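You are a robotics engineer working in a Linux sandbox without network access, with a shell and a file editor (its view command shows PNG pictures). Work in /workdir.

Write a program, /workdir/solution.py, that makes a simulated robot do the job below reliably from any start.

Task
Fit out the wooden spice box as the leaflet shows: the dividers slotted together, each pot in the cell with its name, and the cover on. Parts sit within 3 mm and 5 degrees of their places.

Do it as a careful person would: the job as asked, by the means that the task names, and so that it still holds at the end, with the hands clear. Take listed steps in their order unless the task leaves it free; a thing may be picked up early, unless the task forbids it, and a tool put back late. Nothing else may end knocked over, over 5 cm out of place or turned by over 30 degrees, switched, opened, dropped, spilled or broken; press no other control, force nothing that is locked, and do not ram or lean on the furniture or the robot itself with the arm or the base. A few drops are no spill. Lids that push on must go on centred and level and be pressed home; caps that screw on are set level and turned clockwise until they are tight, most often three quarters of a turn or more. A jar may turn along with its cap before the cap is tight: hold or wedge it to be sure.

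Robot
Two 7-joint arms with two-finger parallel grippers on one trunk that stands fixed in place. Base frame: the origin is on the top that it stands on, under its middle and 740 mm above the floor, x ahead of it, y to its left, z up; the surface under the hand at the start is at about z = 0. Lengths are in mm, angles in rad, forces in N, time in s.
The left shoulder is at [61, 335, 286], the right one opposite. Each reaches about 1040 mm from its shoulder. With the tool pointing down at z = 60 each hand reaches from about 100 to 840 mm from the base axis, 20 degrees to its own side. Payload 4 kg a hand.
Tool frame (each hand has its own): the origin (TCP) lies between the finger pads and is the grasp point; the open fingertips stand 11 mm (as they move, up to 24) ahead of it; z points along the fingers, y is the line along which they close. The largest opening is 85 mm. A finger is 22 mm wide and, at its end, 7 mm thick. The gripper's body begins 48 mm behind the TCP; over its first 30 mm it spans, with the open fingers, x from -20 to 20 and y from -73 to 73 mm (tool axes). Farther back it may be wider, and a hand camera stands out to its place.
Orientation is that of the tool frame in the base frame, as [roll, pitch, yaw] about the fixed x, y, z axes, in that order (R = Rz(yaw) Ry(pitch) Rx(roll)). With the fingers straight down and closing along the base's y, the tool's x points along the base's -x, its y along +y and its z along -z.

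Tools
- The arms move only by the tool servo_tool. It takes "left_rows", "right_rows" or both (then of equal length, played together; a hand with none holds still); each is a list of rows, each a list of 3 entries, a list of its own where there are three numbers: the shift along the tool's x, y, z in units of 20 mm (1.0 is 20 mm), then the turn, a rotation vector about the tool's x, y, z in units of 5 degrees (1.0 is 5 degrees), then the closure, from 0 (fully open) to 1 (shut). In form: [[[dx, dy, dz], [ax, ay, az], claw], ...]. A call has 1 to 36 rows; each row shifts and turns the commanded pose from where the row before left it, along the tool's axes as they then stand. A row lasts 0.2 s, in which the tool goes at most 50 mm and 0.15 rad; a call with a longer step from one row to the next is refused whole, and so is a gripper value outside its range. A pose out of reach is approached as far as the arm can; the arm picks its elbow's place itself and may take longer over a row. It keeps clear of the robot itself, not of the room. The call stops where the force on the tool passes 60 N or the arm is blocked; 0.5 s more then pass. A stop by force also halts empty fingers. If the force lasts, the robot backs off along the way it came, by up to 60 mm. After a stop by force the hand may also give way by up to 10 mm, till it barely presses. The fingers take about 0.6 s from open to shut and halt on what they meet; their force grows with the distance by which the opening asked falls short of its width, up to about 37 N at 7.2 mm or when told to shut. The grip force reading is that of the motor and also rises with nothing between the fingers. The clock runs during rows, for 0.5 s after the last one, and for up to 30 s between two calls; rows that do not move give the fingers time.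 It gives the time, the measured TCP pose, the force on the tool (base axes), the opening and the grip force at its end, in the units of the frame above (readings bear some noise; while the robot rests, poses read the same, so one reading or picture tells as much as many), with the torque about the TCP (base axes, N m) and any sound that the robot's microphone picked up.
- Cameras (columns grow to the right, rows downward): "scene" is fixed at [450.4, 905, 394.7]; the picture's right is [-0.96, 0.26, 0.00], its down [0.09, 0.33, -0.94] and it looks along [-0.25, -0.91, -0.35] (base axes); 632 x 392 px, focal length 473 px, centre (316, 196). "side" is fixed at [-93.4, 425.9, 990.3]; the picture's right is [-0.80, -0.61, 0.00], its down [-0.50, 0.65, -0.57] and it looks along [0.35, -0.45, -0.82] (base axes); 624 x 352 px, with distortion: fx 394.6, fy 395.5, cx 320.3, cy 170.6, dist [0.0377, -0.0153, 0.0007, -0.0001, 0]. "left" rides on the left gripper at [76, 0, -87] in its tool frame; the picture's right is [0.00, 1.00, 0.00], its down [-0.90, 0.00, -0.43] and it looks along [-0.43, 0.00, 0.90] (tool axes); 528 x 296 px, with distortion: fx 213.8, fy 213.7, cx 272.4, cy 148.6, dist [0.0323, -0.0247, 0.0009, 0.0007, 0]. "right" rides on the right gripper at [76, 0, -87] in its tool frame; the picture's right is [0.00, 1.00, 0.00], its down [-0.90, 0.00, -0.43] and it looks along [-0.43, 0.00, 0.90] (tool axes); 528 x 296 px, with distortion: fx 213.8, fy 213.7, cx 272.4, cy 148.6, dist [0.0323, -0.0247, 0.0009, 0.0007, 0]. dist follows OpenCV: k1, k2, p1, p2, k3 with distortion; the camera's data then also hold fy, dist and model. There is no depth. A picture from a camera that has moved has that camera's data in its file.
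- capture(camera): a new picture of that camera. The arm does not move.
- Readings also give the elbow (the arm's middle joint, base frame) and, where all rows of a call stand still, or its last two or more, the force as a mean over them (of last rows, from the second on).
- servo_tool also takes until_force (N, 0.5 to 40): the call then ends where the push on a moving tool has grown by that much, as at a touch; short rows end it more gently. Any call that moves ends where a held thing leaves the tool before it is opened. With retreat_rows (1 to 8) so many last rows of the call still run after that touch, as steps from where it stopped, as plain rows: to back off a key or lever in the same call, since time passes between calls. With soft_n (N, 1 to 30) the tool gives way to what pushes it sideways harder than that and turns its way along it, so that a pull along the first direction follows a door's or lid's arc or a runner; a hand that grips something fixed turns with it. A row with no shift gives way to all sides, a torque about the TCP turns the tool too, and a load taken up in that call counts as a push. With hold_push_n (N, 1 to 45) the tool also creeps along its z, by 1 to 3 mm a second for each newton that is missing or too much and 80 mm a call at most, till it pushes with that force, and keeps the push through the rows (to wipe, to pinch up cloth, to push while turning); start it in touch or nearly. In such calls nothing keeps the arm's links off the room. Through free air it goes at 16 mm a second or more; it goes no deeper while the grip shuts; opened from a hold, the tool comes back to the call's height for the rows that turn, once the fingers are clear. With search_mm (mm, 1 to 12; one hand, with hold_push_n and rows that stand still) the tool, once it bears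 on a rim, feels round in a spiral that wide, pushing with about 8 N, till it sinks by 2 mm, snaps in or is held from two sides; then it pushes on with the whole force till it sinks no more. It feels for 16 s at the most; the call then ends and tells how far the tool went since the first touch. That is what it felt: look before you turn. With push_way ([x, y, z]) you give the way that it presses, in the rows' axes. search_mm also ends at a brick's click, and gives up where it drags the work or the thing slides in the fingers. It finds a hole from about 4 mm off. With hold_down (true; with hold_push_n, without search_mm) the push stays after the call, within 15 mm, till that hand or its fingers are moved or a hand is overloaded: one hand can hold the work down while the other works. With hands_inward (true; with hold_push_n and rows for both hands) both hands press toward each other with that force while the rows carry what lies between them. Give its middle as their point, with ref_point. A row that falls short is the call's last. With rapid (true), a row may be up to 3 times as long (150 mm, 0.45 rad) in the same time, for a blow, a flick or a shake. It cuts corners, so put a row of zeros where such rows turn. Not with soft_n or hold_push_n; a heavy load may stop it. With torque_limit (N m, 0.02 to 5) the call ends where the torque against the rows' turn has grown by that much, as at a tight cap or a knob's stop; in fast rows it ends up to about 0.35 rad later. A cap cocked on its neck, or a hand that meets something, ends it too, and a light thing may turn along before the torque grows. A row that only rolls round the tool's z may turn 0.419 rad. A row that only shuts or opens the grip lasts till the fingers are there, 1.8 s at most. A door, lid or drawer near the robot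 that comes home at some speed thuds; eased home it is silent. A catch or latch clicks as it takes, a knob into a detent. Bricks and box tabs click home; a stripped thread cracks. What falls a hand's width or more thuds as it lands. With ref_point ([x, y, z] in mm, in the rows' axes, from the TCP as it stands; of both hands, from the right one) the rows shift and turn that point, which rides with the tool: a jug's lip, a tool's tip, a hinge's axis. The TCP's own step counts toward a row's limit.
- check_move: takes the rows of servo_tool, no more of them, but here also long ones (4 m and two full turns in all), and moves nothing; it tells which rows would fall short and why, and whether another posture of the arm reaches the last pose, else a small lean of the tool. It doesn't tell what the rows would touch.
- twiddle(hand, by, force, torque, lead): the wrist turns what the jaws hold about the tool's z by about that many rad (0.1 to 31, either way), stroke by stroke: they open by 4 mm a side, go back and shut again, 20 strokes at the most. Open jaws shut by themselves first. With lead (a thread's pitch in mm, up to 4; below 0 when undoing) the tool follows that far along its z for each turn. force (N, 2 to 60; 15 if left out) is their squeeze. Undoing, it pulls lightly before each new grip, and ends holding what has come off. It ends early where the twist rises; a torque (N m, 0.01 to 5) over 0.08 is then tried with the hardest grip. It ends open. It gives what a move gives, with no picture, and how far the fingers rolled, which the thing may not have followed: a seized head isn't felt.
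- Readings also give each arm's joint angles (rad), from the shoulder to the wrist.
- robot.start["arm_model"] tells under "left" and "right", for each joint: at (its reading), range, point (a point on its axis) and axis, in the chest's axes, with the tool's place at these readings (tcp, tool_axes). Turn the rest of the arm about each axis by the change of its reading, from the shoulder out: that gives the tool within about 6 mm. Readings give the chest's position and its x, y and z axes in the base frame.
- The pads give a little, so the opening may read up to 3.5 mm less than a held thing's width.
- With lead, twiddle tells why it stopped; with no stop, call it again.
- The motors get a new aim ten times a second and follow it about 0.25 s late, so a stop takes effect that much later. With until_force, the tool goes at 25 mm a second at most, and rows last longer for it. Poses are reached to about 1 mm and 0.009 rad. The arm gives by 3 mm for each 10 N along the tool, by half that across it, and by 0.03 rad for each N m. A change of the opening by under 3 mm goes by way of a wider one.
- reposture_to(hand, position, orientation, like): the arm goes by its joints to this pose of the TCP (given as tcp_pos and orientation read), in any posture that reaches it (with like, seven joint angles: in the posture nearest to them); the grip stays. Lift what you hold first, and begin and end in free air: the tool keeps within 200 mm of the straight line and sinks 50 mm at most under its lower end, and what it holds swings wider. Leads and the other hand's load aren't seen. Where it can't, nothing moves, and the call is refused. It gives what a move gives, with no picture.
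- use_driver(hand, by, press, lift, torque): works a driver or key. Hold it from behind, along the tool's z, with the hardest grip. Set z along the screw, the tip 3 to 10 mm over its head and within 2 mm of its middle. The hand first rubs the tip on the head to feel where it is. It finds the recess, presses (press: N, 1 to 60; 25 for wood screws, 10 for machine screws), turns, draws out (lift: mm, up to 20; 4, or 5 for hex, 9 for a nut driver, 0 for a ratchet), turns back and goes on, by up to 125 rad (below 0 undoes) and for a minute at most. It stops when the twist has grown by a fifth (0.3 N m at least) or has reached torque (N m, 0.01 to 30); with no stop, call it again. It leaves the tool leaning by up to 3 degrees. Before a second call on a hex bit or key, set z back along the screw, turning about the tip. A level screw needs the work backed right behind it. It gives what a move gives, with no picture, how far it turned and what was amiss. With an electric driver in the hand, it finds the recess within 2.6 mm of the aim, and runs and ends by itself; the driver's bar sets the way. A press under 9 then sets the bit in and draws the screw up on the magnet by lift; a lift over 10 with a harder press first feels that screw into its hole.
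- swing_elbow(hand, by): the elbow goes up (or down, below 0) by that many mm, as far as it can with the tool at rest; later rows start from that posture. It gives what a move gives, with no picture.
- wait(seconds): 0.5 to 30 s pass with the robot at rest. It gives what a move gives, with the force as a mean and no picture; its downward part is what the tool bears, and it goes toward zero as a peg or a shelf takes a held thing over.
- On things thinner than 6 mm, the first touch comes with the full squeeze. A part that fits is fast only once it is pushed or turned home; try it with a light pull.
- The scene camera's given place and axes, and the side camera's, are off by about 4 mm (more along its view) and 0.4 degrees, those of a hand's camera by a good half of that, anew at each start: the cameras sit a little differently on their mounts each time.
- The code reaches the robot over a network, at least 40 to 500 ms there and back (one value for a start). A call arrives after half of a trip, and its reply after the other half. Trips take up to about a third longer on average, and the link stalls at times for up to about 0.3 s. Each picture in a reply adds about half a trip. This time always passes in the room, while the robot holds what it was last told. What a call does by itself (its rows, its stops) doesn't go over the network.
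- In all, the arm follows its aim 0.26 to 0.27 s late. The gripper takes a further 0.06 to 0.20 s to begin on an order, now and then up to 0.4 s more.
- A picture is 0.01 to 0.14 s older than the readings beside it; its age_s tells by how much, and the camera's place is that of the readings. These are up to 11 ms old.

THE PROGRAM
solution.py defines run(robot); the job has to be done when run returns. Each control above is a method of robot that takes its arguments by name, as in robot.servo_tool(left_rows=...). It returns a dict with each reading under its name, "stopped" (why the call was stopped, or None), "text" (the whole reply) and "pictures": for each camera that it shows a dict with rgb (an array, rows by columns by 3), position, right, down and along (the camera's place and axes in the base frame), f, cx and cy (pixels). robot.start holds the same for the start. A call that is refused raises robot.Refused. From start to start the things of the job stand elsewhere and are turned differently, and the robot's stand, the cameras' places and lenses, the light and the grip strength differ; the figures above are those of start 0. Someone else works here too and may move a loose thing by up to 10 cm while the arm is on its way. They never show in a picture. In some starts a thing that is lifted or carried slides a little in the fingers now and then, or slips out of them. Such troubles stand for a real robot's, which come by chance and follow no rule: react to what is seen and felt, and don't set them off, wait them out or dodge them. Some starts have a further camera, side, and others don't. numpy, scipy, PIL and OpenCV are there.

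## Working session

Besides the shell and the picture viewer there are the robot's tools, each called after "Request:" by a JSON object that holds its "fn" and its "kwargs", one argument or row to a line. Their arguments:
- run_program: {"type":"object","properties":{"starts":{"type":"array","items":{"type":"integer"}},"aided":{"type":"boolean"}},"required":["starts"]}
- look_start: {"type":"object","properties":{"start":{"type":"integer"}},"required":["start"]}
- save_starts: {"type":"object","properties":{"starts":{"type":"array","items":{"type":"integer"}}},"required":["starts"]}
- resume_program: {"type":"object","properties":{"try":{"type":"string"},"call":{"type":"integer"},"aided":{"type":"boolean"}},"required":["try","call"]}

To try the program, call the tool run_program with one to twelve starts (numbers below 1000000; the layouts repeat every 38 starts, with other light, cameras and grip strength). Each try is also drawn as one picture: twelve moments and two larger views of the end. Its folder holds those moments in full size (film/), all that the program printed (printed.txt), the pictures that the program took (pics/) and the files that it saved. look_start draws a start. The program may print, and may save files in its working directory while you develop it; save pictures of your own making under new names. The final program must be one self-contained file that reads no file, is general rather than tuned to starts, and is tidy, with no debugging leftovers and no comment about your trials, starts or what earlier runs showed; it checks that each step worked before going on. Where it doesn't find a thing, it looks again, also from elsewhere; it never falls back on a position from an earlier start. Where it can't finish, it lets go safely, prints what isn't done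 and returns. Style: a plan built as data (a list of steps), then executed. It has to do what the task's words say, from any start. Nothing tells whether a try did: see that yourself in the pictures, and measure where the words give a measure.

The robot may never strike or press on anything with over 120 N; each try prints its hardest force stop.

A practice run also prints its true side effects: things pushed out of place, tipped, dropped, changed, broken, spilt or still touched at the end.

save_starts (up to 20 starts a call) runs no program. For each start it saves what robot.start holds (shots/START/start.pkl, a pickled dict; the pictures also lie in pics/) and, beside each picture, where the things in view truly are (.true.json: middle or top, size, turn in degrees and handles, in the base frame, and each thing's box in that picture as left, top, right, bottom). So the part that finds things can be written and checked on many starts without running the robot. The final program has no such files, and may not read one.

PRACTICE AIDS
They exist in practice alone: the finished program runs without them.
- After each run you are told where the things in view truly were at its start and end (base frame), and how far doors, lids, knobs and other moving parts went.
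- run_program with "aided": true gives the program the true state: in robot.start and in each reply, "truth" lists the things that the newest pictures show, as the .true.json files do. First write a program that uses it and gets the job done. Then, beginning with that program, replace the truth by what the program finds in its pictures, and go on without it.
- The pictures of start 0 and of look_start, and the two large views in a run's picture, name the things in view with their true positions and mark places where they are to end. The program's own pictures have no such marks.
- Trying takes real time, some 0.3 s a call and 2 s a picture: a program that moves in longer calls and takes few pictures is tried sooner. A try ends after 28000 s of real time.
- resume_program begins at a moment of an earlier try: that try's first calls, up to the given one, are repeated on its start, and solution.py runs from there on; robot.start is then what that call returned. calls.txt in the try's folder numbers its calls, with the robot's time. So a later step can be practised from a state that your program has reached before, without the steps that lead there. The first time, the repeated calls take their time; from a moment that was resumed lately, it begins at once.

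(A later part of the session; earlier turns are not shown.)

```bash
cd /workdir; cat src/b_shapes.py src/c_sight.py
```

```text
# ---------------------------------------------------------------------------------------------
# Shapes: what the cameras should see, and what the hands must not hit
# ---------------------------------------------------------------------------------------------
MATERIALS = ["table", "board", "walnut", "beech", "paper", "brass", *CELLS]


def cuboid(material, x, y, z):
    return MATERIALS.index(material), False, np.array([x, y, z], float)


def disc(material, radius, z, x=0.0, y=0.0):
    return MATERIALS.index(material), True, np.array([(x - radius, x + radius), (y - radius, y + radius), z])


def frame(material, outer, inner, z):
    """Four cuboids round a rectangular opening."""
    return ([cuboid(material, (-outer[0], outer[0]), sorted((s * inner[1], s * outer[1])), z) for s in (-1, 1)]
            + [cuboid(material, sorted((s * inner[0], s * outer[0])), (-inner[1], inner[1]), z) for s in (-1, 1)])


class Shape:
    """Cuboids and upright cylinders, square to the shape's own axes."""

    def __init__(self, solids):
        self.material, self.round, spans = map(np.array, zip(*solids))
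        self.middle, self.half = spans.mean(-1), np.ptp(spans, axis=-1) / 2
        self.low, self.high = spans[..., 0].min(0), spans[..., 1].max(0)
        points, tangents = [], []
        for middle, half, is_round in zip(self.middle, self.half, self.round):
            if is_round:
                angles = np.linspace(0, 2 * np.pi, 40, endpoint=False)
                for end in (-1, 1)[int(half[2] < 1):]:
                    points += [middle + half * [np.cos(a), np.sin(a), end] for a in angles]
                    tangents += [[-np.sin(a), np.cos(a), 0] for a in angles]
                continue
            for axis, ends in itertools.product(range(3), grid([-1, 1], [-1, 1])):
                count = max(int(half[axis] / 2), 2)
                shares = (np.arange(count) + 0.5) * 2 / count - 1
                points += [middle + half * np.insert(ends * 1.0, axis, share) for share in shares]
                tangents += [np.eye(3)[axis]] * count
        self.points, self.tangents = np.array(points), np.array(tangents)

    def edges(self, eye):
        """Points and directions of all edges, with the cylinders' outlines as seen from eye."""
        points, tangents = [self.points], [self.tangents]
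        for middle, half in zip(self.middle[self.round], self.half[self.round]):
            out = (eye - middle)[:2]
            count = int(half[2] / 1.5)
            if count and np.hypot(*out) > half[0]:
                sides = np.arctan2(out[1], out[0]) + np.arccos(half[0] / np.hypot(*out)) * np.array([-1, 1])
                angle, share = grid(sides, (np.arange(count) + 0.5) * 2 / count - 1).T
                points.append(middle + half * np.c_[np.cos(angle), np.sin(angle), share])
                tangents.append(np.tile([0.0, 0.0, 1.0], (2 * count, 1)))
        return np.vstack(points), np.vstack(tangents)

    def cast(self, eye, rays):
        """Where rays from eye first meet the shape: distance in ray lengths, material, flat faces' normal."""
        start = (eye - self.middle)[:, None]
        rays = np.where(np.abs(rays) < 1e-9, 1e-9, rays)
        centre, spread = -start / rays, self.half[:, None] / np.abs(rays)
        across = (rays[:, :2] ** 2).sum(-1)
        nearest = -(start[self.round, :, :2] * rays[:, :2]).sum(-1) / across
        chord = nearest ** 2 - ((start[self.round, :, :2] ** 2).sum(-1) - self.half[self.round, :1] ** 2) / across
        centre[self.round, :, :2] = nearest[..., None]
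        spread[self.round, :, :2] = (np.sign(chord) * np.sqrt(np.abs(chord)))[..., None]
        enter = (centre - spread).max(-1)
        enter[(enter > (centre + spread).min(-1)) | (enter < 0)] = np.inf
        solid, each = enter.argmin(0), np.arange(len(rays))
        normal = -np.eye(3)[(centre - spread)[solid, each].argmax(-1)] * np.sign(rays)
        normal[self.round[solid], :2] = 0
        return enter[solid, each], self.material[solid], normal

    def distance(self, points):
        """How far points lie from the shape; far ones are measured from the cuboid round it."""
        def beyond(over):
            return np.linalg.norm(np.maximum(over, 0), axis=-1) + np.minimum(over.max(-1), 0)
        rough = beyond(np.maximum(self.low - points, points - self.high))
        offset = points[rough < 70][:, None] - self.middle
        over = np.abs(offset) - self.half
        over[:, self.round, 0] = np.linalg.norm(offset[:, self.round, :2], axis=-1) - self.half[self.round, 0]
        over[:, self.round, 1] = -np.inf
        rough[rough < 70] = beyond(over).min(-1)
        return rough


def box_shape():
    solids = frame("walnut", BOX_OUTER, BOX_INNER, (0, SHOULDER_Z))
    solids += frame("walnut", BOX_LIP, BOX_INNER, (SHOULDER_Z, LIP_Z))
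    long, wide = BOX_INNER
    solids.append(cuboid("paper", (-long, long), (-wide, wide), (0, FLOOR_Z)))
    solids += [disc(name, DOT_RADIUS, (FLOOR_Z, FLOOR_Z + 0.05), x, y + DOT_OFFSET)
               for name, (x, y) in CELLS.items() if name != "salt"]
    for end, side in grid([-1, 1], [-1, 1]):
        beside = np.sort(side * np.array([2.5, 6.5]))
        solids.append(cuboid("beech", sorted((end * (long - 5), end * long)), beside, (FLOOR_Z, GUIDE_Z)))
        solids += [cuboid("beech", x + beside, sorted((end * (wide - 5), end * wide)), (FLOOR_Z, GUIDE_Z))
                   for x in (-CROSSING, CROSSING)]
    return Shape(solids)


def divider_shape(half, notches, notched):
    """A strip with notches at these x, cut into the span of heights called notched."""
    thick, cuts = (-DIVIDER_THICKNESS / 2, DIVIDER_THICKNESS / 2), [x + s * NOTCH / 2 for x in notches for s in (-1, 1)]
    whole = (-DIVIDER_HEIGHT, notched[0]) if notched[1] == 0 else (notched[1], 0)
    return Shape([cuboid("beech", (-half, half), thick, whole)]
                 + [cuboid("beech", x, thick, notched) for x in np.reshape([-half, *cuts, half], (-1, 2))])


def pot_shape(name):
    return Shape([disc(name, JAR_RADIUS, (0, POT_HEIGHT - LID_HEIGHT)),
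                  disc("brass", POT_RADIUS, (POT_HEIGHT - LID_HEIGHT, POT_HEIGHT)),
                  disc(name, WINDOW_RADIUS, (POT_HEIGHT, POT_HEIGHT + 0.1))])


def cover_shape():
    top = (COVER_HEIGHT - 5, COVER_HEIGHT)
    return Shape(frame("walnut", BOX_OUTER, COVER_INNER, (0, top[0]))
                 + frame("walnut", COVER_TOP, COVER_WINDOW, top)
                 + [cuboid("walnut", (-COVER_WINDOW[0], COVER_WINDOW[0]), (-COVER_BAR, COVER_BAR), top),
                    disc("brass", 7.5, (COVER_HEIGHT, KNOB_FOOT)),
                    disc("brass", KNOB_RADIUS, (KNOB_FOOT, KNOB_TOP))])


SHAPES = {"box": box_shape(), "cover": cover_shape(),
          "long": divider_shape(DIVIDER_HALF["long"], (-CROSSING, CROSSING), (-DIVIDER_HEIGHT / 2, 0)),
          "short": divider_shape(DIVIDER_HALF["short"], (0,), (-DIVIDER_HEIGHT, -DIVIDER_HEIGHT / 2)),
          "leaflet": Shape([cuboid("paper", (-LEAFLET_HALF, LEAFLET_HALF), (0, 2), (0, LEAFLET_SLOPE))]),
          **{name: pot_shape(name) for name in CELLS}}


class Thing:
    def __init__(self, kind, pose):
        self.kind, self.pose = kind, pose

    @property
    def shape(self):
        return SHAPES[self.kind]

    @property
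    def middle(self):
        return carry(self.pose, (self.shape.low + self.shape.high) / 2)

    @property
    def corners(self):
        """The eight corners round each of its solids."""
        return carry(self.pose, self.shape.middle[:, None] + self.shape.half[:, None] * grid(*[(-1, 1)] * 3))

    def distance(self, points):
        return self.shape.distance(carry(inverse(self.pose), points))


def cast(things, eye, rays):
    """Distance, material, upward share of the normal and thing's number for each ray; -1 is no thing."""
    depth, material = np.full(len(rays), np.inf), np.zeros(len(rays), int)
    upward, owner = np.ones(len(rays)), np.full(len(rays), -1)
    for number, thing in enumerate(things):
        start, ways = carry(inverse(thing.pose), eye), rays @ thing.pose[:3, :3]
        low, high = thing.shape.low, thing.shape.high
        miss = np.linalg.norm(np.cross(unit(ways), (low + high) / 2 - start), axis=-1)
        near = np.flatnonzero(miss < np.linalg.norm(high - low) / 2)
        if len(near):
            far, stuff, normal = thing.shape.cast(start, ways[near])
            first = far < depth[near]
            near = near[first]
            depth[near], material[near], owner[near] = far[first], stuff[first], number
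            upward[near] = normal[first] @ thing.pose[2, :3]
    return depth, material, upward, owner


# ---------------------------------------------------------------------------------------------
# Pictures
# ---------------------------------------------------------------------------------------------
def fingertip(gap):
    """How far the fingertips stand ahead of the TCP at this opening."""
    return float(np.interp(gap, [0, 25, 50, 70, 85], [23.8, 22.8, 19.8, 15.5, 11.0]))


def finger_outlines(gap):
    """Corners round the fingers and their links, in the tool frame."""
    parts = ([(12, -1, 1), (12, 8, 1), (12, -1, -38), (12, 16, -38)],
             [(14, 0, -36), (14, 20, -34), (20, -8, -55), (20, 42, -50), (20, 42, -75), (20, -8, -75)])
    return [[(face * x, side * (gap / 2 + out), fingertip(gap) + z) for x, out, z in part for face in (-1, 1)]
            for part in parts for side in (-1, 1)]


def tones(rgb):
    """Warmth, greenness and brightness of colours, on a log scale."""
    red, green, blue = np.moveaxis(np.log(rgb + 12.0), -1, 0)
    return np.stack([red - blue, green - (red + blue) / 2, np.log((rgb.mean(-1) + 12.0) / 140)], -1)


# Against a grey table: least and most warmth, the greenness at each, its spread, least and most brightness.
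PALETTE = {"table": (-0.06, 0.05, 0.0, 0.0, 0.025, -0.8, 0.3),
           "board": (0.06, 0.16, -0.005, -0.01, 0.022, -1.6, -0.4),
           "walnut": (0.4, 0.85, -0.06, -0.065, 0.035, -1.4, -0.2),
           "beech": (0.45, 0.85, 0.02, 0.025, 0.028, -1.2, 0.25),
           "paper": (0.2, 0.35, -0.005, 0.005, 0.025, -0.25, 0.8),
           "brass": (0.6, 1.4, 0.13, 0.29, 0.06, -0.9, 0.4),
           "turmeric": (1.1, 2.8, 0.2, 0.85, 0.12, -0.6, 0.2),
           "chilli": (0.5, 1.9, -0.2, -0.47, 0.08, -0.9, -0.1),
           "cardamom": (0.3, 0.8, 0.13, 0.36, 0.05, -0.9, 0.1),
           "salt": (0.15, 0.26, -0.02, -0.025, 0.02, -0.4, 0.8),
           "mustard": (0.25, 0.45, -0.045, -0.06, 0.03, -1.7, -0.5),
           "cumin": (0.5, 1.05, 0.02, 0.12, 0.035, -0.9, -0.2)}
TONE_RANGES = np.array([PALETTE[name] for name in MATERIALS], np.float32)


def likeness(tone, material):
    """From 0 to 1, how well tones suit a material, given by name or by numbers."""
    number = MATERIALS.index(material) if isinstance(material, str) else material
    cold, warm, green_cold, green_warm, spread, dark, light = np.moveaxis(TONE_RANGES[number], -1, 0)
    warmth, green, bright = np.moveaxis(tone, -1, 0)
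    nearest = np.clip(warmth, cold, warm)
    off = (((warmth - nearest) / (0.025 + 0.15 * np.abs(nearest))) ** 2
           + ((green - green_cold - (green_warm - green_cold) * (nearest - cold) / (warm - cold)) / spread) ** 2
           + ((bright - np.clip(bright, dark, light)) / 0.15) ** 2)
    return np.exp(-off / 2)


def background(tone):
    return np.maximum(likeness(tone, "table"), likeness(tone, "board"))


class Eye:
    """What is learnt about one hand's camera: how it really sits, and its colour cast."""

    def __init__(self):
        self.correction, self.calibrated = np.eye(4), False
        self.mounts, self.casts = [], []

    @property
    def mount(self):
        """The camera's nominal place on the tool, with the noise of the readings averaged out."""
        return self.mounts[0] @ twist(np.mean([untwist(inverse(self.mounts[0]) @ m) for m in self.mounts], 0))


class View:
    def __init__(self, picture, eye, tool, gap):
        self.eye = eye
        axes = np.array([picture["right"], picture["down"], picture["along"]]).T
        self.given = shift(*picture["position"])
        self.given[:3, :3] = Rotation.from_matrix(axes).as_matrix()
        eye.mounts.append(inverse(tool) @ self.given)
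        self.focal = np.array([picture["f"], picture.get("fy", picture["f"])])
        self.centre = np.array([picture["cx"], picture["cy"]])
        self.lens = picture.get("dist", [0.0] * 5)
        self.free = np.ones(picture["rgb"].shape[:2], np.uint8)
        self.hide([carry(self.tool, corners) for corners in finger_outlines(gap)])
        self.rgb = self.balanced(picture["rgb"].astype(np.float32))
        self.images = {}

    @property
    def camera(self):
        return self.given @ self.eye.correction

    @property
    def origin(self):
        return self.camera[:3, 3]

    @property
    def tool(self):
        """The tool's pose, finer than the arm reads it."""
        return self.given @ inverse(self.eye.mount)

    def hide(self, solids):
        """Leave out the pixels behind some convex solids, each given by its corners."""
        clear = np.ones_like(self.free)
        for corners in solids:
            between = np.linspace(corners[:, None], corners[None], 12).reshape(-1, 3)
            pixels, depth = self.project(between, limit=1.7)
            if depth.max() > 10:
                cv2.fillConvexPoly(clear, cv2.convexHull(pixels[depth > 10].round().astype(np.int32)), 0)
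        self.free = self.free & cv2.erode(clear, np.ones((5, 5), np.uint8), borderValue=0)

    def without(self, things):
        view = copy.copy(self)
        view.hide([corners for thing in things for corners in thing.corners])
        return view

    def balanced(self, rgb):
        """The picture scaled so that the table, which is the bluest large area, is mid grey."""
        smooth = cv2.blur(rgb, (5, 5))[self.free > 0]
        smooth = smooth[(smooth.min(-1) > 0.6 * np.median(smooth)) & (smooth.max(-1) < 252)]
        warmth = np.log(smooth[:, 0] / smooth[:, 2])
        self.eye.casts.append(np.percentile(warmth, 5))
        bluest = max(np.median(self.eye.casts), np.percentile(warmth, 0.5))
        return rgb * (128 / np.median(smooth[warmth < bluest + 0.04], axis=0)).astype(np.float32)

    def looks_like(self, material):
        """An image of how well each pixel suits a material; "ground" and "stuff" are each other's opposites."""
        if material not in self.images:
            tone = tones(self.rgb)
            if material in ("ground", "stuff"):
                like = np.abs(background(tone) - (material == "stuff"))
            else:
                like = likeness(tone, material)
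            self.images[material] = cv2.GaussianBlur(like.astype(np.float32), (0, 0), 0.7)
        return self.images[material]

    def project(self, points, limit=1.6):
        """Pixels of points in the base frame, and their depths."""
        local = carry(inverse(self.camera), points)
        x, y = np.moveaxis(local[..., :2] / np.maximum(local[..., 2:], 1.0), -1, 0)
        k1, k2, p1, p2, k3 = self.lens
        r2 = np.minimum(x * x + y * y, limit ** 2)
        scale = 1 + r2 * (k1 + r2 * (k2 + r2 * k3))
        bent = np.stack([x * scale + 2 * p1 * x * y + p2 * (r2 + 2 * x * x),
                         y * scale + p1 * (r2 + 2 * y * y) + 2 * p2 * x * y], -1)
        return bent * self.focal + self.centre, local[..., 2]

    def sample(self, image, points):
        """An image's values at points in the base frame, and whether each point is in the picture."""
        pixels, depth = self.project(points)
        pixels = np.where(depth[..., None] > 20, pixels, -9).astype(np.float32)
        rows = pixels.reshape(-1, pixels.shape[-2], 2)
        values = cv2.remap(image, rows, None, cv2.INTER_LINEAR, borderMode=cv2.BORDER_REPLICATE)
        seen = cv2.remap(self.free, rows, None, cv2.INTER_NEAREST) > 0
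        return values.reshape(depth.shape + image.shape[2:]), seen.reshape(depth.shape)


# ---------------------------------------------------------------------------------------------
# Fitting a shape's edges to pictures
# ---------------------------------------------------------------------------------------------
ON_TABLE = np.array([30, 30, 0.02, 1e-4, 1e-4, 0.3])         # how far each of the six ways may give
PROPPED = np.array([30, 30, 8, 0.08, 0.08, 0.3])
ANYHOW = np.array([30, 30, 30, 0.3, 0.3, 0.3])
MOUNT_ERROR = np.array([2.5, 2.5, 4.0, 0.005, 0.005, 0.005])


def find_edges(view, thing, others, reach):
    """Look across each visible edge of a thing, by up to reach pixels, for the edge in the picture.

    Gives the edges' points, the directions across them in pixels per mm, the misses in pixels,
    and weights, which are zero where no fitting edge shows.
    """
    eye = view.origin
    points, tangents = thing.shape.edges(carry(inverse(thing.pose), eye))
    points, tangents = carry(thing.pose, points), tangents @ thing.pose[:3, :3].T
    seen = view.sample(view.free, points)[1]
    points, across = points[seen], unit(np.cross(tangents[seen], points[seen] - eye))
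    if not seen.any():
        return points, across, np.zeros(0), np.zeros(0)
    pixels = view.project(points)[0]
    along = unit(view.project(points + 0.1 * tangents[seen])[0] - pixels)
    moved = view.project(points + 0.1 * across)[0] - pixels
    scale = 10 * np.abs(along[:, 0] * moved[:, 1] - along[:, 1] * moved[:, 0]) + 1e-6
    pixel = across / scale[:, None]
    rays = points + np.array([-2, -0.05, 0.05, 2])[:, None, None] * pixel - eye
    depth, material, upward, owner = (a.reshape(4, -1) for a in cast([thing, *others], eye, rays.reshape(-1, 3)))
    face = material * 2 + (upward > 0.7)
    front = depth[1:3].min(0)
    keep = ((np.abs(front - 1) * np.linalg.norm(rays[1], axis=-1) < 2.5) & (face[1] != face[2])
            & (face[0] == face[1]) & (face[2] == face[3]) & (owner[1:3] == 0).any(0))
    if not keep.any():
        return points[keep], across[keep], np.zeros(0), np.zeros(0)
    points, pixel, material, upward = points[keep], pixel[keep], material[1:3, keep], upward[1:3, keep]
    steps = np.arange(-reach - 3, reach + 3.1, 0.5)
    rgb, seen = view.sample(view.rgb, points[:, None] + steps[:, None] * pixel[:, None])
    slope = 2 * gaussian_filter1d(rgb, 1.4, axis=1, order=1)
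    strength = np.linalg.norm(slope, axis=-1)
    tone = tones(rgb)
    like = likeness(tone[None], material[..., None])
    like = np.where(material[..., None] == 0, 1 - like[::-1], like)
    suits = (0.2 + np.roll(like[0], 4, 1)) * (0.2 + np.roll(like[1], -4, 1)) / 1.44
    shaded = (material[0] == material[1])[:, None]
    suits *= np.where(shaded, 0.5 * (slope.sum(-1) * (upward[1] - upward[0])[:, None] > 0), 1)
    peak = (strength >= np.roll(strength, 1, 1)) & (strength >= np.roll(strength, -1, 1)) & (np.abs(steps) <= reach)
    worth = suits * strength / (strength + 15) * (peak & seen & np.roll(seen, 4, 1) & np.roll(seen, -4, 1))
    best = (worth * np.exp(-0.5 * (steps / reach) ** 2)).argmax(1).clip(1, len(steps) - 2)
    each = np.arange(len(best))
    before, top, after = (strength[each, best + k] for k in (-1, 0, 1))
    miss = steps[best] + 0.25 * ((after - before) / (2 * top - before - after + 1e-6)).clip(-1, 1)
    return points, (across * scale[:, None])[keep], miss, worth[each, best] * (top > 3)


def fit(thing, views, others=(), freedom=ON_TABLE, reaches=(6, 4, 2.5, 2), axes=None, calibrate=None):
    """Move a thing till its edges lie on those in the views; with calibrate, correct that eye too.

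    The freedom counts along axes, by default the base frame's in the thing's middle. Gives the
    share of the thing's visible edges that were found in place.
    """
    start = axes = shift(*thing.middle) if axes is None else axes
    offset, found = inverse(axes) @ thing.pose, 0.0
    for reach in reaches:
        slopes, misses, weights = [], [], []
        for view in views:
            points, across, miss, weight = find_edges(view, thing, others, reach)
            slope = [np.c_[across @ pose[:3, :3], np.cross(points - pose[:3, 3], across) @ pose[:3, :3]]
                     for pose in (axes, view.camera)]
            slopes.append(np.c_[slope[0], -slope[1] * (view.eye is calibrate)])
            misses.append(miss)
            weights.append(weight)
        slope, miss, weight = np.vstack(slopes), np.concatenate(misses), np.concatenate(weights)
        if len(miss) < 12:
            return 0.0
        drift = np.r_[untwist(inverse(start) @ axes), untwist(calibrate.correction if calibrate else np.eye(4))]
        stiffness, step = 1 / np.r_[freedom, MOUNT_ERROR] ** 2, np.zeros(12)
        for width in reach * np.array([0.8, 0.5, 0.35, 0.25, 0.25]):
            trust = weight / (1 + ((miss - slope @ step) / width) ** 2) ** 2
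            step = np.linalg.solve((slope.T * trust) @ slope + np.diag(stiffness),
                                   (slope.T * trust) @ miss - stiffness * drift)
        axes = axes @ twist(step[:6])
        thing.pose = axes @ offset
        if calibrate:
            calibrate.correction = calibrate.correction @ twist(step[6:])
        found = np.mean((np.abs(miss - slope @ step) < 1) & (weight > 0.06))
    return found
```

```bash
cd /workdir; cat src/d_search.py; cat src/dev_rec.py
```

```text
# ---------------------------------------------------------------------------------------------
# Searching: a pattern is a list of (material, points) that is slid over the table
# ---------------------------------------------------------------------------------------------
UNSEEN = 0.25                                   # what a place counts for where no picture shows it
SKY = np.array([0.0, 0.0, 1e4])


class Chart:
    """What some views show of a square grid of places round a centre, at any height."""

    def __init__(self, views, centre, half, cell):
        self.views, self.cell, self.maps = views, cell, {}
        self.xs, self.ys = (c + np.arange(-h, h + cell / 2, cell) for c, h in zip(centre, np.broadcast_to(half, 2)))
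        self.places = grid(self.xs, self.ys).reshape(len(self.xs), len(self.ys), 2)

    def map(self, material, z):
        """How much each place at about this height looks like a material; nearer views count more."""
        z = round(z / self.cell / 1.5) * self.cell * 1.5
        if (material, z) not in self.maps:
            points = np.dstack([self.places, np.full(self.places.shape[:2], z)])
            total, weights = np.full(points.shape[:2], 1e-3 * UNSEEN), 1e-3
            for view in self.views:
                like, seen = view.sample(view.looks_like(material), points)
                weight = seen * 300 ** 2 / ((points - view.origin) ** 2).sum(-1)
                total, weights = total + weight * like, weights + weight
            self.maps[material, z] = (total / weights).astype(np.float32)
        return self.maps[material, z]

    def mean(self, material, points):
        """For each place, the mean of a map over points given from that place."""
        steps = np.round(points[:, :2] / self.cell).astype(int)
        rim, (rows, columns) = np.abs(steps).max() + 1, self.places.shape[:2]
        total, padded = np.zeros((rows, columns), np.float32), {}
        for (i, j), z in zip(steps + rim, points[:, 2]):
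            plain = self.map(material, z)
            if id(plain) not in padded:
                padded[id(plain)] = np.pad(plain, rim, constant_values=UNSEEN)
            total += padded[id(plain)][i:i + rows, j:j + columns]
        return total / len(points)

    def score(self, pattern):
        """From 0 to 1 for each place; a pattern scores well only where all of its parts show."""
        return np.exp(np.mean([np.log(self.mean(*part) + 0.03) for part in pattern], 0))

    def best(self, pattern, yaws):
        """The best score of a pattern at any of these yaws, and the level pose that has it."""
        found = []
        for yaw in yaws:
            score = self.score([(material, carry(turn(z=yaw), points)) for material, points in pattern])
            found.append((score.max(), flat(*self.places.reshape(-1, 2)[score.argmax()], 0, yaw)))
        return max(found, key=lambda entry: entry[0])


def pattern_of(things, eye=SKY, count=40, margin=(16, 22)):
    """Some points of each material that the things show to an eye, and of the ground round them."""
    corners = np.vstack([carry(t.pose, grid(*np.c_[t.shape.low, t.shape.high])) for t in things])
    low, high = corners.min(0) - 25, corners.max(0) + 25
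    xs, ys = np.arange(low[0], high[0], 1.5), np.arange(low[1], high[1], 1.5)
    level = grid(xs, ys, [(low[2] + high[2]) / 2])
    depth, material, _, owner = cast(things, eye, level - eye)
    points = np.where(owner[:, None] < 0, level, eye + np.minimum(depth, 9)[:, None] * (level - eye))
    outside = 1.5 * cv2.distanceTransform((owner < 0).reshape(len(xs), -1).astype(np.uint8), cv2.DIST_L2, 3).ravel()
    parts = [("ground", (outside > margin[0]) & (outside < margin[1]))]
    for number in np.unique(material[owner >= 0]):
        area = ((material == number) & (owner >= 0)).reshape(len(xs), -1).astype(np.uint8)
        inside = cv2.distanceTransform(area, cv2.DIST_L2, 3).ravel()
        parts.append((MATERIALS[number], inside >= min(0.5 * inside.max(), 4)))
    pick = np.random.default_rng(0).permutation
    return [(name, points[pick(np.flatnonzero(where))[:count]]) for name, where in parts if where.sum() > 30]


COVER_PATTERN = pattern_of([Thing("cover", shift(z=COVER_REST))])


def divider_pattern(kind, top):
    half, middle = DIVIDER_HALF[kind], top - DIVIDER_HEIGHT / 2
    along = np.linspace(6 - half, half - 6, 12)
    parts = [("beech", grid(along, [0], [top, middle])), ("ground", grid(along, [-20, 20], [middle]))]
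    for end in (-1, 1):
        parts.append(("beech", grid(end * (half - np.array([5, 12])), [0], [top, middle])))
        parts.append(("ground", grid(end * (half + np.array([8, 16])), [0], [top, top - DIVIDER_HEIGHT])))
    return parts


def leaflet_pattern():
    """The foot of the leaflet, in a frame in the middle of its front edge, with y pointing back."""
    along, slope = np.linspace(-200, 200, 15), np.tan(LEAFLET_LEAN)
    parts = [("paper", grid(along, [6], [6 / slope])), ("ground", grid(along, [-10], [0]))]
    for end in (-1, 1):
        parts.append(("stuff", np.array([(end * x, slope * z, z) for x in (195, 203) for z in (8, 25, 45)])))
        parts.append(("ground", grid(end * np.array([220, 228]), [0, 8, 16], [0])))
    return parts


def back_wall(chart, foot):
    """The direction and distance of the line where the table ends behind the leaflet."""
    ground = cv2.erode((chart.map("ground", 0) > 0.8).astype(np.uint8), np.ones((5, 5), np.uint8))
    places = chart.places[ground > 0]
    places = places[(places - foot[:2, 3]) @ foot[:2, 1] < 330]
    ways = [(foot @ turn(z=angle))[:3, 1] for angle in np.arange(-8, 8.1, 0.5) * DEG]
    way = min(ways, key=lambda way: np.percentile(places @ way[:2], 99.9) - np.mean(places @ way[:2]))
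    return way, np.percentile(places @ way[:2], 99.9)


# ---------------------------------------------------------------------------------------------
# Pots, which may stand, lean or lie
# ---------------------------------------------------------------------------------------------
def ring(radius, z, count=16):
    angles = np.arange(count) * 2 * np.pi / count
    return np.c_[radius * np.cos(angles), radius * np.sin(angles), np.full(count, z)]


ANY_POT = [("stuff", np.vstack([ring(8, 30, 4), ring(17, 30, 8)])), ("stuff", ring(12, 42, 8)),
           ("brass", np.vstack([ring(22, 45), ring(22, 33), ring(12, 45, 8)])),
           ("ground", ring(42, 30)), ("ground", ring(48, 30))]


def pot_places(chart, others):
    """Places that look like a pot and are not taken by other things, the likeliest first."""
    score = chart.score(ANY_POT)
    peaks = (score == maximum_filter(score, int(44 / chart.cell))) & (score > 0.45)
    peaks &= chart.mean("stuff", ring(10, 30)) > 0.6
    places = chart.places[peaks][np.argsort(-score[peaks])]
    for thing in others:
        local = carry(inverse(thing.pose), np.c_[places, np.full(len(places), thing.middle[2])])
        places = places[np.maximum(thing.shape.low - local, local - thing.shape.high).max(-1) > 8]
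    return places


def spice_scores(pose, views):
    """For each spice, the share of a pot at this pose that has its colour; glare passes for salt."""
    shares = []
    for view in views:
        points = dict(pattern_of([Thing("salt", pose)], view.origin, count=200)).get("salt", pose[None, :3, 3])
        rgb, seen = view.sample(view.rgb, points)
        if seen.mean() > 0.5:
            shares.append([likeness(tones(rgb[seen]), name).mean() * (0.4 if name == "salt" else 1) for name in CELLS])
    return dict(zip(CELLS, np.mean(shares or [np.zeros(len(CELLS))], 0)))


def agreement(thing, view, others, centre):
    """Over how many square mm round a point the colours suit a thing that stands as given."""
    points = carry(view.camera, carry(inverse(view.camera), centre) + grid(*[np.arange(-55, 55, 1.5)] * 2, [0]))
    material = cast([thing, *others], view.origin, points - view.origin)[1]
    rgb, seen = view.sample(view.rgb, points)
    tone, material = tones(rgb[seen]), material[seen]
    ground = background(tone)
    return np.where(material == 0, ground, (1 - ground + likeness(tone, material)) / 2).sum() * 1.5 ** 2


def resting(pot, eye, grounds):
    """Poses much like the pot's, along the same line of sight, in which it stands or lies flat."""
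    quarters = np.round(tilt_of(pot.pose) / (90 * DEG))
    if abs(tilt_of(pot.pose) - quarters * 90 * DEG) > 12 * DEG:
        return []
    way = np.arctan2(pot.pose[1, 2], pot.pose[0, 2]) if quarters == 1 else yaw_of(pot.pose)
    sight = (pot.middle - eye) / (pot.middle - eye)[2]
    return [flat(*eye + sight * (ground + (POT_RADIUS if quarters == 1 else POT_HEIGHT / 2) - eye[2]), way)
            @ turn(y=quarters * 90 * DEG) @ shift(z=-POT_HEIGHT / 2) for ground in grounds]


def fit_pot(kind, guesses, view, others, reaches=(10, 7, 4, 2.5, 2)):
    """The pot that fits a view best from some guessed poses, and the share of its edges that were found."""
    centre = carry(guesses[0], [0, 0, POT_HEIGHT / 2])
    boxed = any(t.kind == "box" and (np.abs(carry(inverse(t.pose), centre))[:2] < BOX_INNER).all() for t in others)
    grounds, found = [FLOOR_Z] if boxed else [0, BOARD_Z], []

    def attempt(pose, freedom, bonus):
        pot = Thing(kind, pose)
        share = fit(pot, [view], others, freedom, reaches)
        tilt = tilt_of(pot.pose)
        foot = pot.middle[2] - POT_RADIUS * np.sin(tilt) - POT_HEIGHT / 2 * abs(np.cos(tilt))
        adrift = abs(foot - np.clip(foot, min(grounds), max(grounds)))
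        found.append((agreement(pot, view, others, centre) + 500 * share + bonus - 25 * adrift, pot, share))

    for pose in guesses:
        attempt(pose, ANYHOW, 0)
    for start in (Thing(kind, guesses[0]), max(found, key=lambda entry: entry[0])[1]):
        for pose in resting(start, view.origin, grounds):
            attempt(pose, ON_TABLE, 70)
    return max(found, key=lambda entry: entry[0])[1:]


def find_pot(view, place, others, name=None):
    """The pot within a finger's width of a place, and the share of its edges that were found."""
    chart = Chart([view], place, 64, 2.0)
    near = np.linalg.norm(chart.places - place, axis=-1) < 24
    guesses = []
    for tilt, count in ((0, 1), (20, 8), (90, 16), (180, 1)):
        for way in np.arange(count) * 2 * np.pi / count:
            pose = flat(0, 0, 30, way) @ turn(y=tilt * DEG) @ shift(z=-POT_HEIGHT / 2)
            pattern = pattern_of([Thing("salt", pose)], view.origin - [*place, 0], margin=(3, 7))
            score = near * chart.score([("stuff" if material == "salt" else material, points)
                                        for material, points in pattern])
            guesses.append((score.max(), shift(*chart.places.reshape(-1, 2)[score.argmax()]) @ pose))
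    likeliest = sorted(guesses, key=lambda guess: -guess[0])[:4]
    scores = spice_scores(likeliest[0][1], [view])
    return fit_pot(name or max(scores, key=scores.get), [pose for _, pose in guesses[:1] + likeliest], view, others)


def label_image(name):
    """The label on a lid at two pixels a mm: white paper, with the name in black."""
    ink = np.zeros((120, 700), np.uint8)
    cv2.putText(ink, name.upper(), (20, 90), cv2.FONT_HERSHEY_DUPLEX, 2.5, 255, 7)
    x, y, width, height = cv2.boundingRect(ink)
    scale = min(62 / width, 14 / height)
    size = 2 * np.round(np.array([width, height]) * scale / 2).astype(int)
    ink = cv2.resize(ink[y:y + height, x:x + width], size, interpolation=cv2.INTER_AREA)
    return 1 - np.pad(ink, [[(18 - size[1]) // 2] * 2, [(70 - size[0]) // 2] * 2]).astype(np.float32) / 255


def read_label(pot, views):
    """How far the lettering is turned from the pot's x axis, and how clearly it reads."""
    label = label_image(pot.kind)
    lid = np.pad(np.pad(label, 2, constant_values=1), [[5, 5], [0, 0]], constant_values=float(pot.kind == "salt"))
    points = grid(np.arange(9.75, -10, -0.5), np.arange(-20.25, 20.5, 0.5), [POT_HEIGHT])[:, [1, 0, 2]]
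    angles = np.arange(0, 360, 1.5) * DEG
    turned = np.array([carry(pot.pose @ turn(z=angle), points) for angle in angles])
    scores = np.zeros(len(angles))
    for view in views:
        patches = view.sample(view.rgb, turned)[0][..., 2].reshape(len(angles), 40, -1)
        for template in (label, lid):
            template = cv2.GaussianBlur(template, (0, 0), 1.2)
            top, left = (np.subtract(patches.shape[1:], template.shape) // 2 - 3)
            scores += [cv2.matchTemplate(patch[top:-top, left:-left], template, cv2.TM_CCOEFF_NORMED).max()
                       for patch in patches]
    best = scores.argmax()
    return angles[best], scores[best] / (2 * len(views))


# ======================= development only =======================
import pickle, sys, time, traceback
np.set_printoptions(precision=1, suppress=True, linewidth=200)
_TR = None
_JOB = None
def _t(*a):
    if _TR is not None:
        print(*a, file=_TR, flush=True)
def _six(P):
    u = untwist(P); return np.r_[u[:3], u[3:] / DEG]
def _pv(P):
    return np.r_[P[:3, 3], yaw_of(P) / DEG, tilt_of(P) / DEG]
class Rec:
    def __init__(s, robot, out):
        s.robot, s.start, s.Refused, s.n, s.clock, s.out = robot, robot.start, robot.Refused, 0, 0, out
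        if out: pickle.dump(('start', {}, robot.start, None), out)
    def __getattr__(s, name):
        def call(**k):
            s.n += 1
            try:
                r = getattr(s.robot, name)(**k)
            except s.Refused as e:
                _t('#%d' % s.n, name, 'REFUSED', e)
                if s.out: pickle.dump((name, k, str(e), None), s.out)
                raise
            j = _JOB
            who = [f.name for f in traceback.extract_stack()[:-1] if f.name not in ('w', 'call', 'send', 'follow', 'look')][-3:]
            snap = dict(things={n: (t.kind, t.pose.copy()) for n, t in j.things.items()}, held=j.held, grip=j.grip, who=who,
                        placed=dict(j.placed), corr={a: j.arms[a].eye.correction for a in j.arms}) if name == 'capture' else None
            if s.out: pickle.dump((name, k, r, snap), s.out); s.out.flush()
            s.clock = r.get('clock', s.clock)
            side = k.get('hand') or k.get('camera') or ('left' if 'left_rows' in k else 'right')
            if name == 'capture':
                _t('#%d %.0fs PIC %s %s' % (s.n, s.clock, side, '>'.join(who)))
            else:
                rows = k.get(side + '_rows', [])
                _t('#%d %.0fs %s %s[%d]' % (s.n, s.clock, '>'.join(who), side[0], len(rows)), np.array(r[side + '_tcp_pos']), 'F', np.array(r[side + '_ft_force']),
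                   'gap %.1f' % r[side + '_finger_gap'], 'J', np.array(r[side + '_joint angles']), ('STOP ' + str(r['stopped'])) if r['stopped'] else '',
                   ' '.join(l for l in r['text'].split('\n') if 'sound' in l.lower() or 'heard' in l.lower()))
            return r
        return call
def _wrap(cls, name, show):
    f = getattr(cls, name)
    def w(s, *a, **k):
        t0 = time.process_time()
        try:
            r = f(s, *a, **k)
        except Trouble as e:
            _t('   !', name, type(e).__name__, e); raise
        _t('   ', name, show(s, r, *a), '(%.1fs)' % (time.process_time() - t0)); return r
    setattr(cls, name, w)
_wrap(Scene, 'refine', lambda s, r, n, *a: '%s %.2f %s' % (n, r, _pv(s.things[n].pose)))
_wrap(Scene, 'locate', lambda s, r, n, *a: '%s %s' % (n, _pv(s.things[n].pose)))
_cal = Scene.calibrate
def calibrate(s):
    was = s.arm.eye.calibrated; _cal(s)
    if not was: _t('    calibrated', s.arm.side, _six(s.arm.eye.correction))
Scene.calibrate = calibrate
_wrap(Scene, 'survey', lambda s, r: ''.join('\n        %s %s' % (n, _pv(t.pose)) for n, t in s.things.items()))
_wrap(Job, 'check_hold', lambda s, r, v: 'grip %s' % _six(s.grip @ DOWN))
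_wrap(Job, 'line_up', lambda s, r, p, *a: 'height %.1f err %s' % (r, _six(inverse(s.things['box'].pose @ p) @ s.things[s.held].pose)))
_wrap(Job, 'lower', lambda s, r, *a: r)
_wrap(Job, 'plan', lambda s, r, st: '%s %s tool %s lean %.0f' % (st.name, r[0].side, (s.things[st.name].pose @ r[1])[:3, 3], np.degrees(np.arccos(-(s.things[st.name].pose @ r[1])[2, 2]))))
_wrap(Job, 'sits', lambda s, r, st: '%s %s %s' % (st.name, r, min((_six(inverse(s.things['box'].pose @ p) @ s.things[st.name].pose) for p in st.places), key=np.linalg.norm)))
_init = Job.__init__
def _newinit(s, robot):
    global _JOB
    _JOB = s; _init(s, robot)
Job.__init__ = _newinit
_run = run
def run(robot, record=True):
    global _TR
    _TR = open('trace.txt', 'w') if record else sys.stdout
    rec = Rec(robot, open('rec.pkl', 'wb') if record else None)
    try:
        _run(rec)
    except Exception:
        _t(traceback.format_exc()); raise
    print('clock %.0f calls %d cpu %.0f' % (rec.clock, rec.n, time.process_time()))
```

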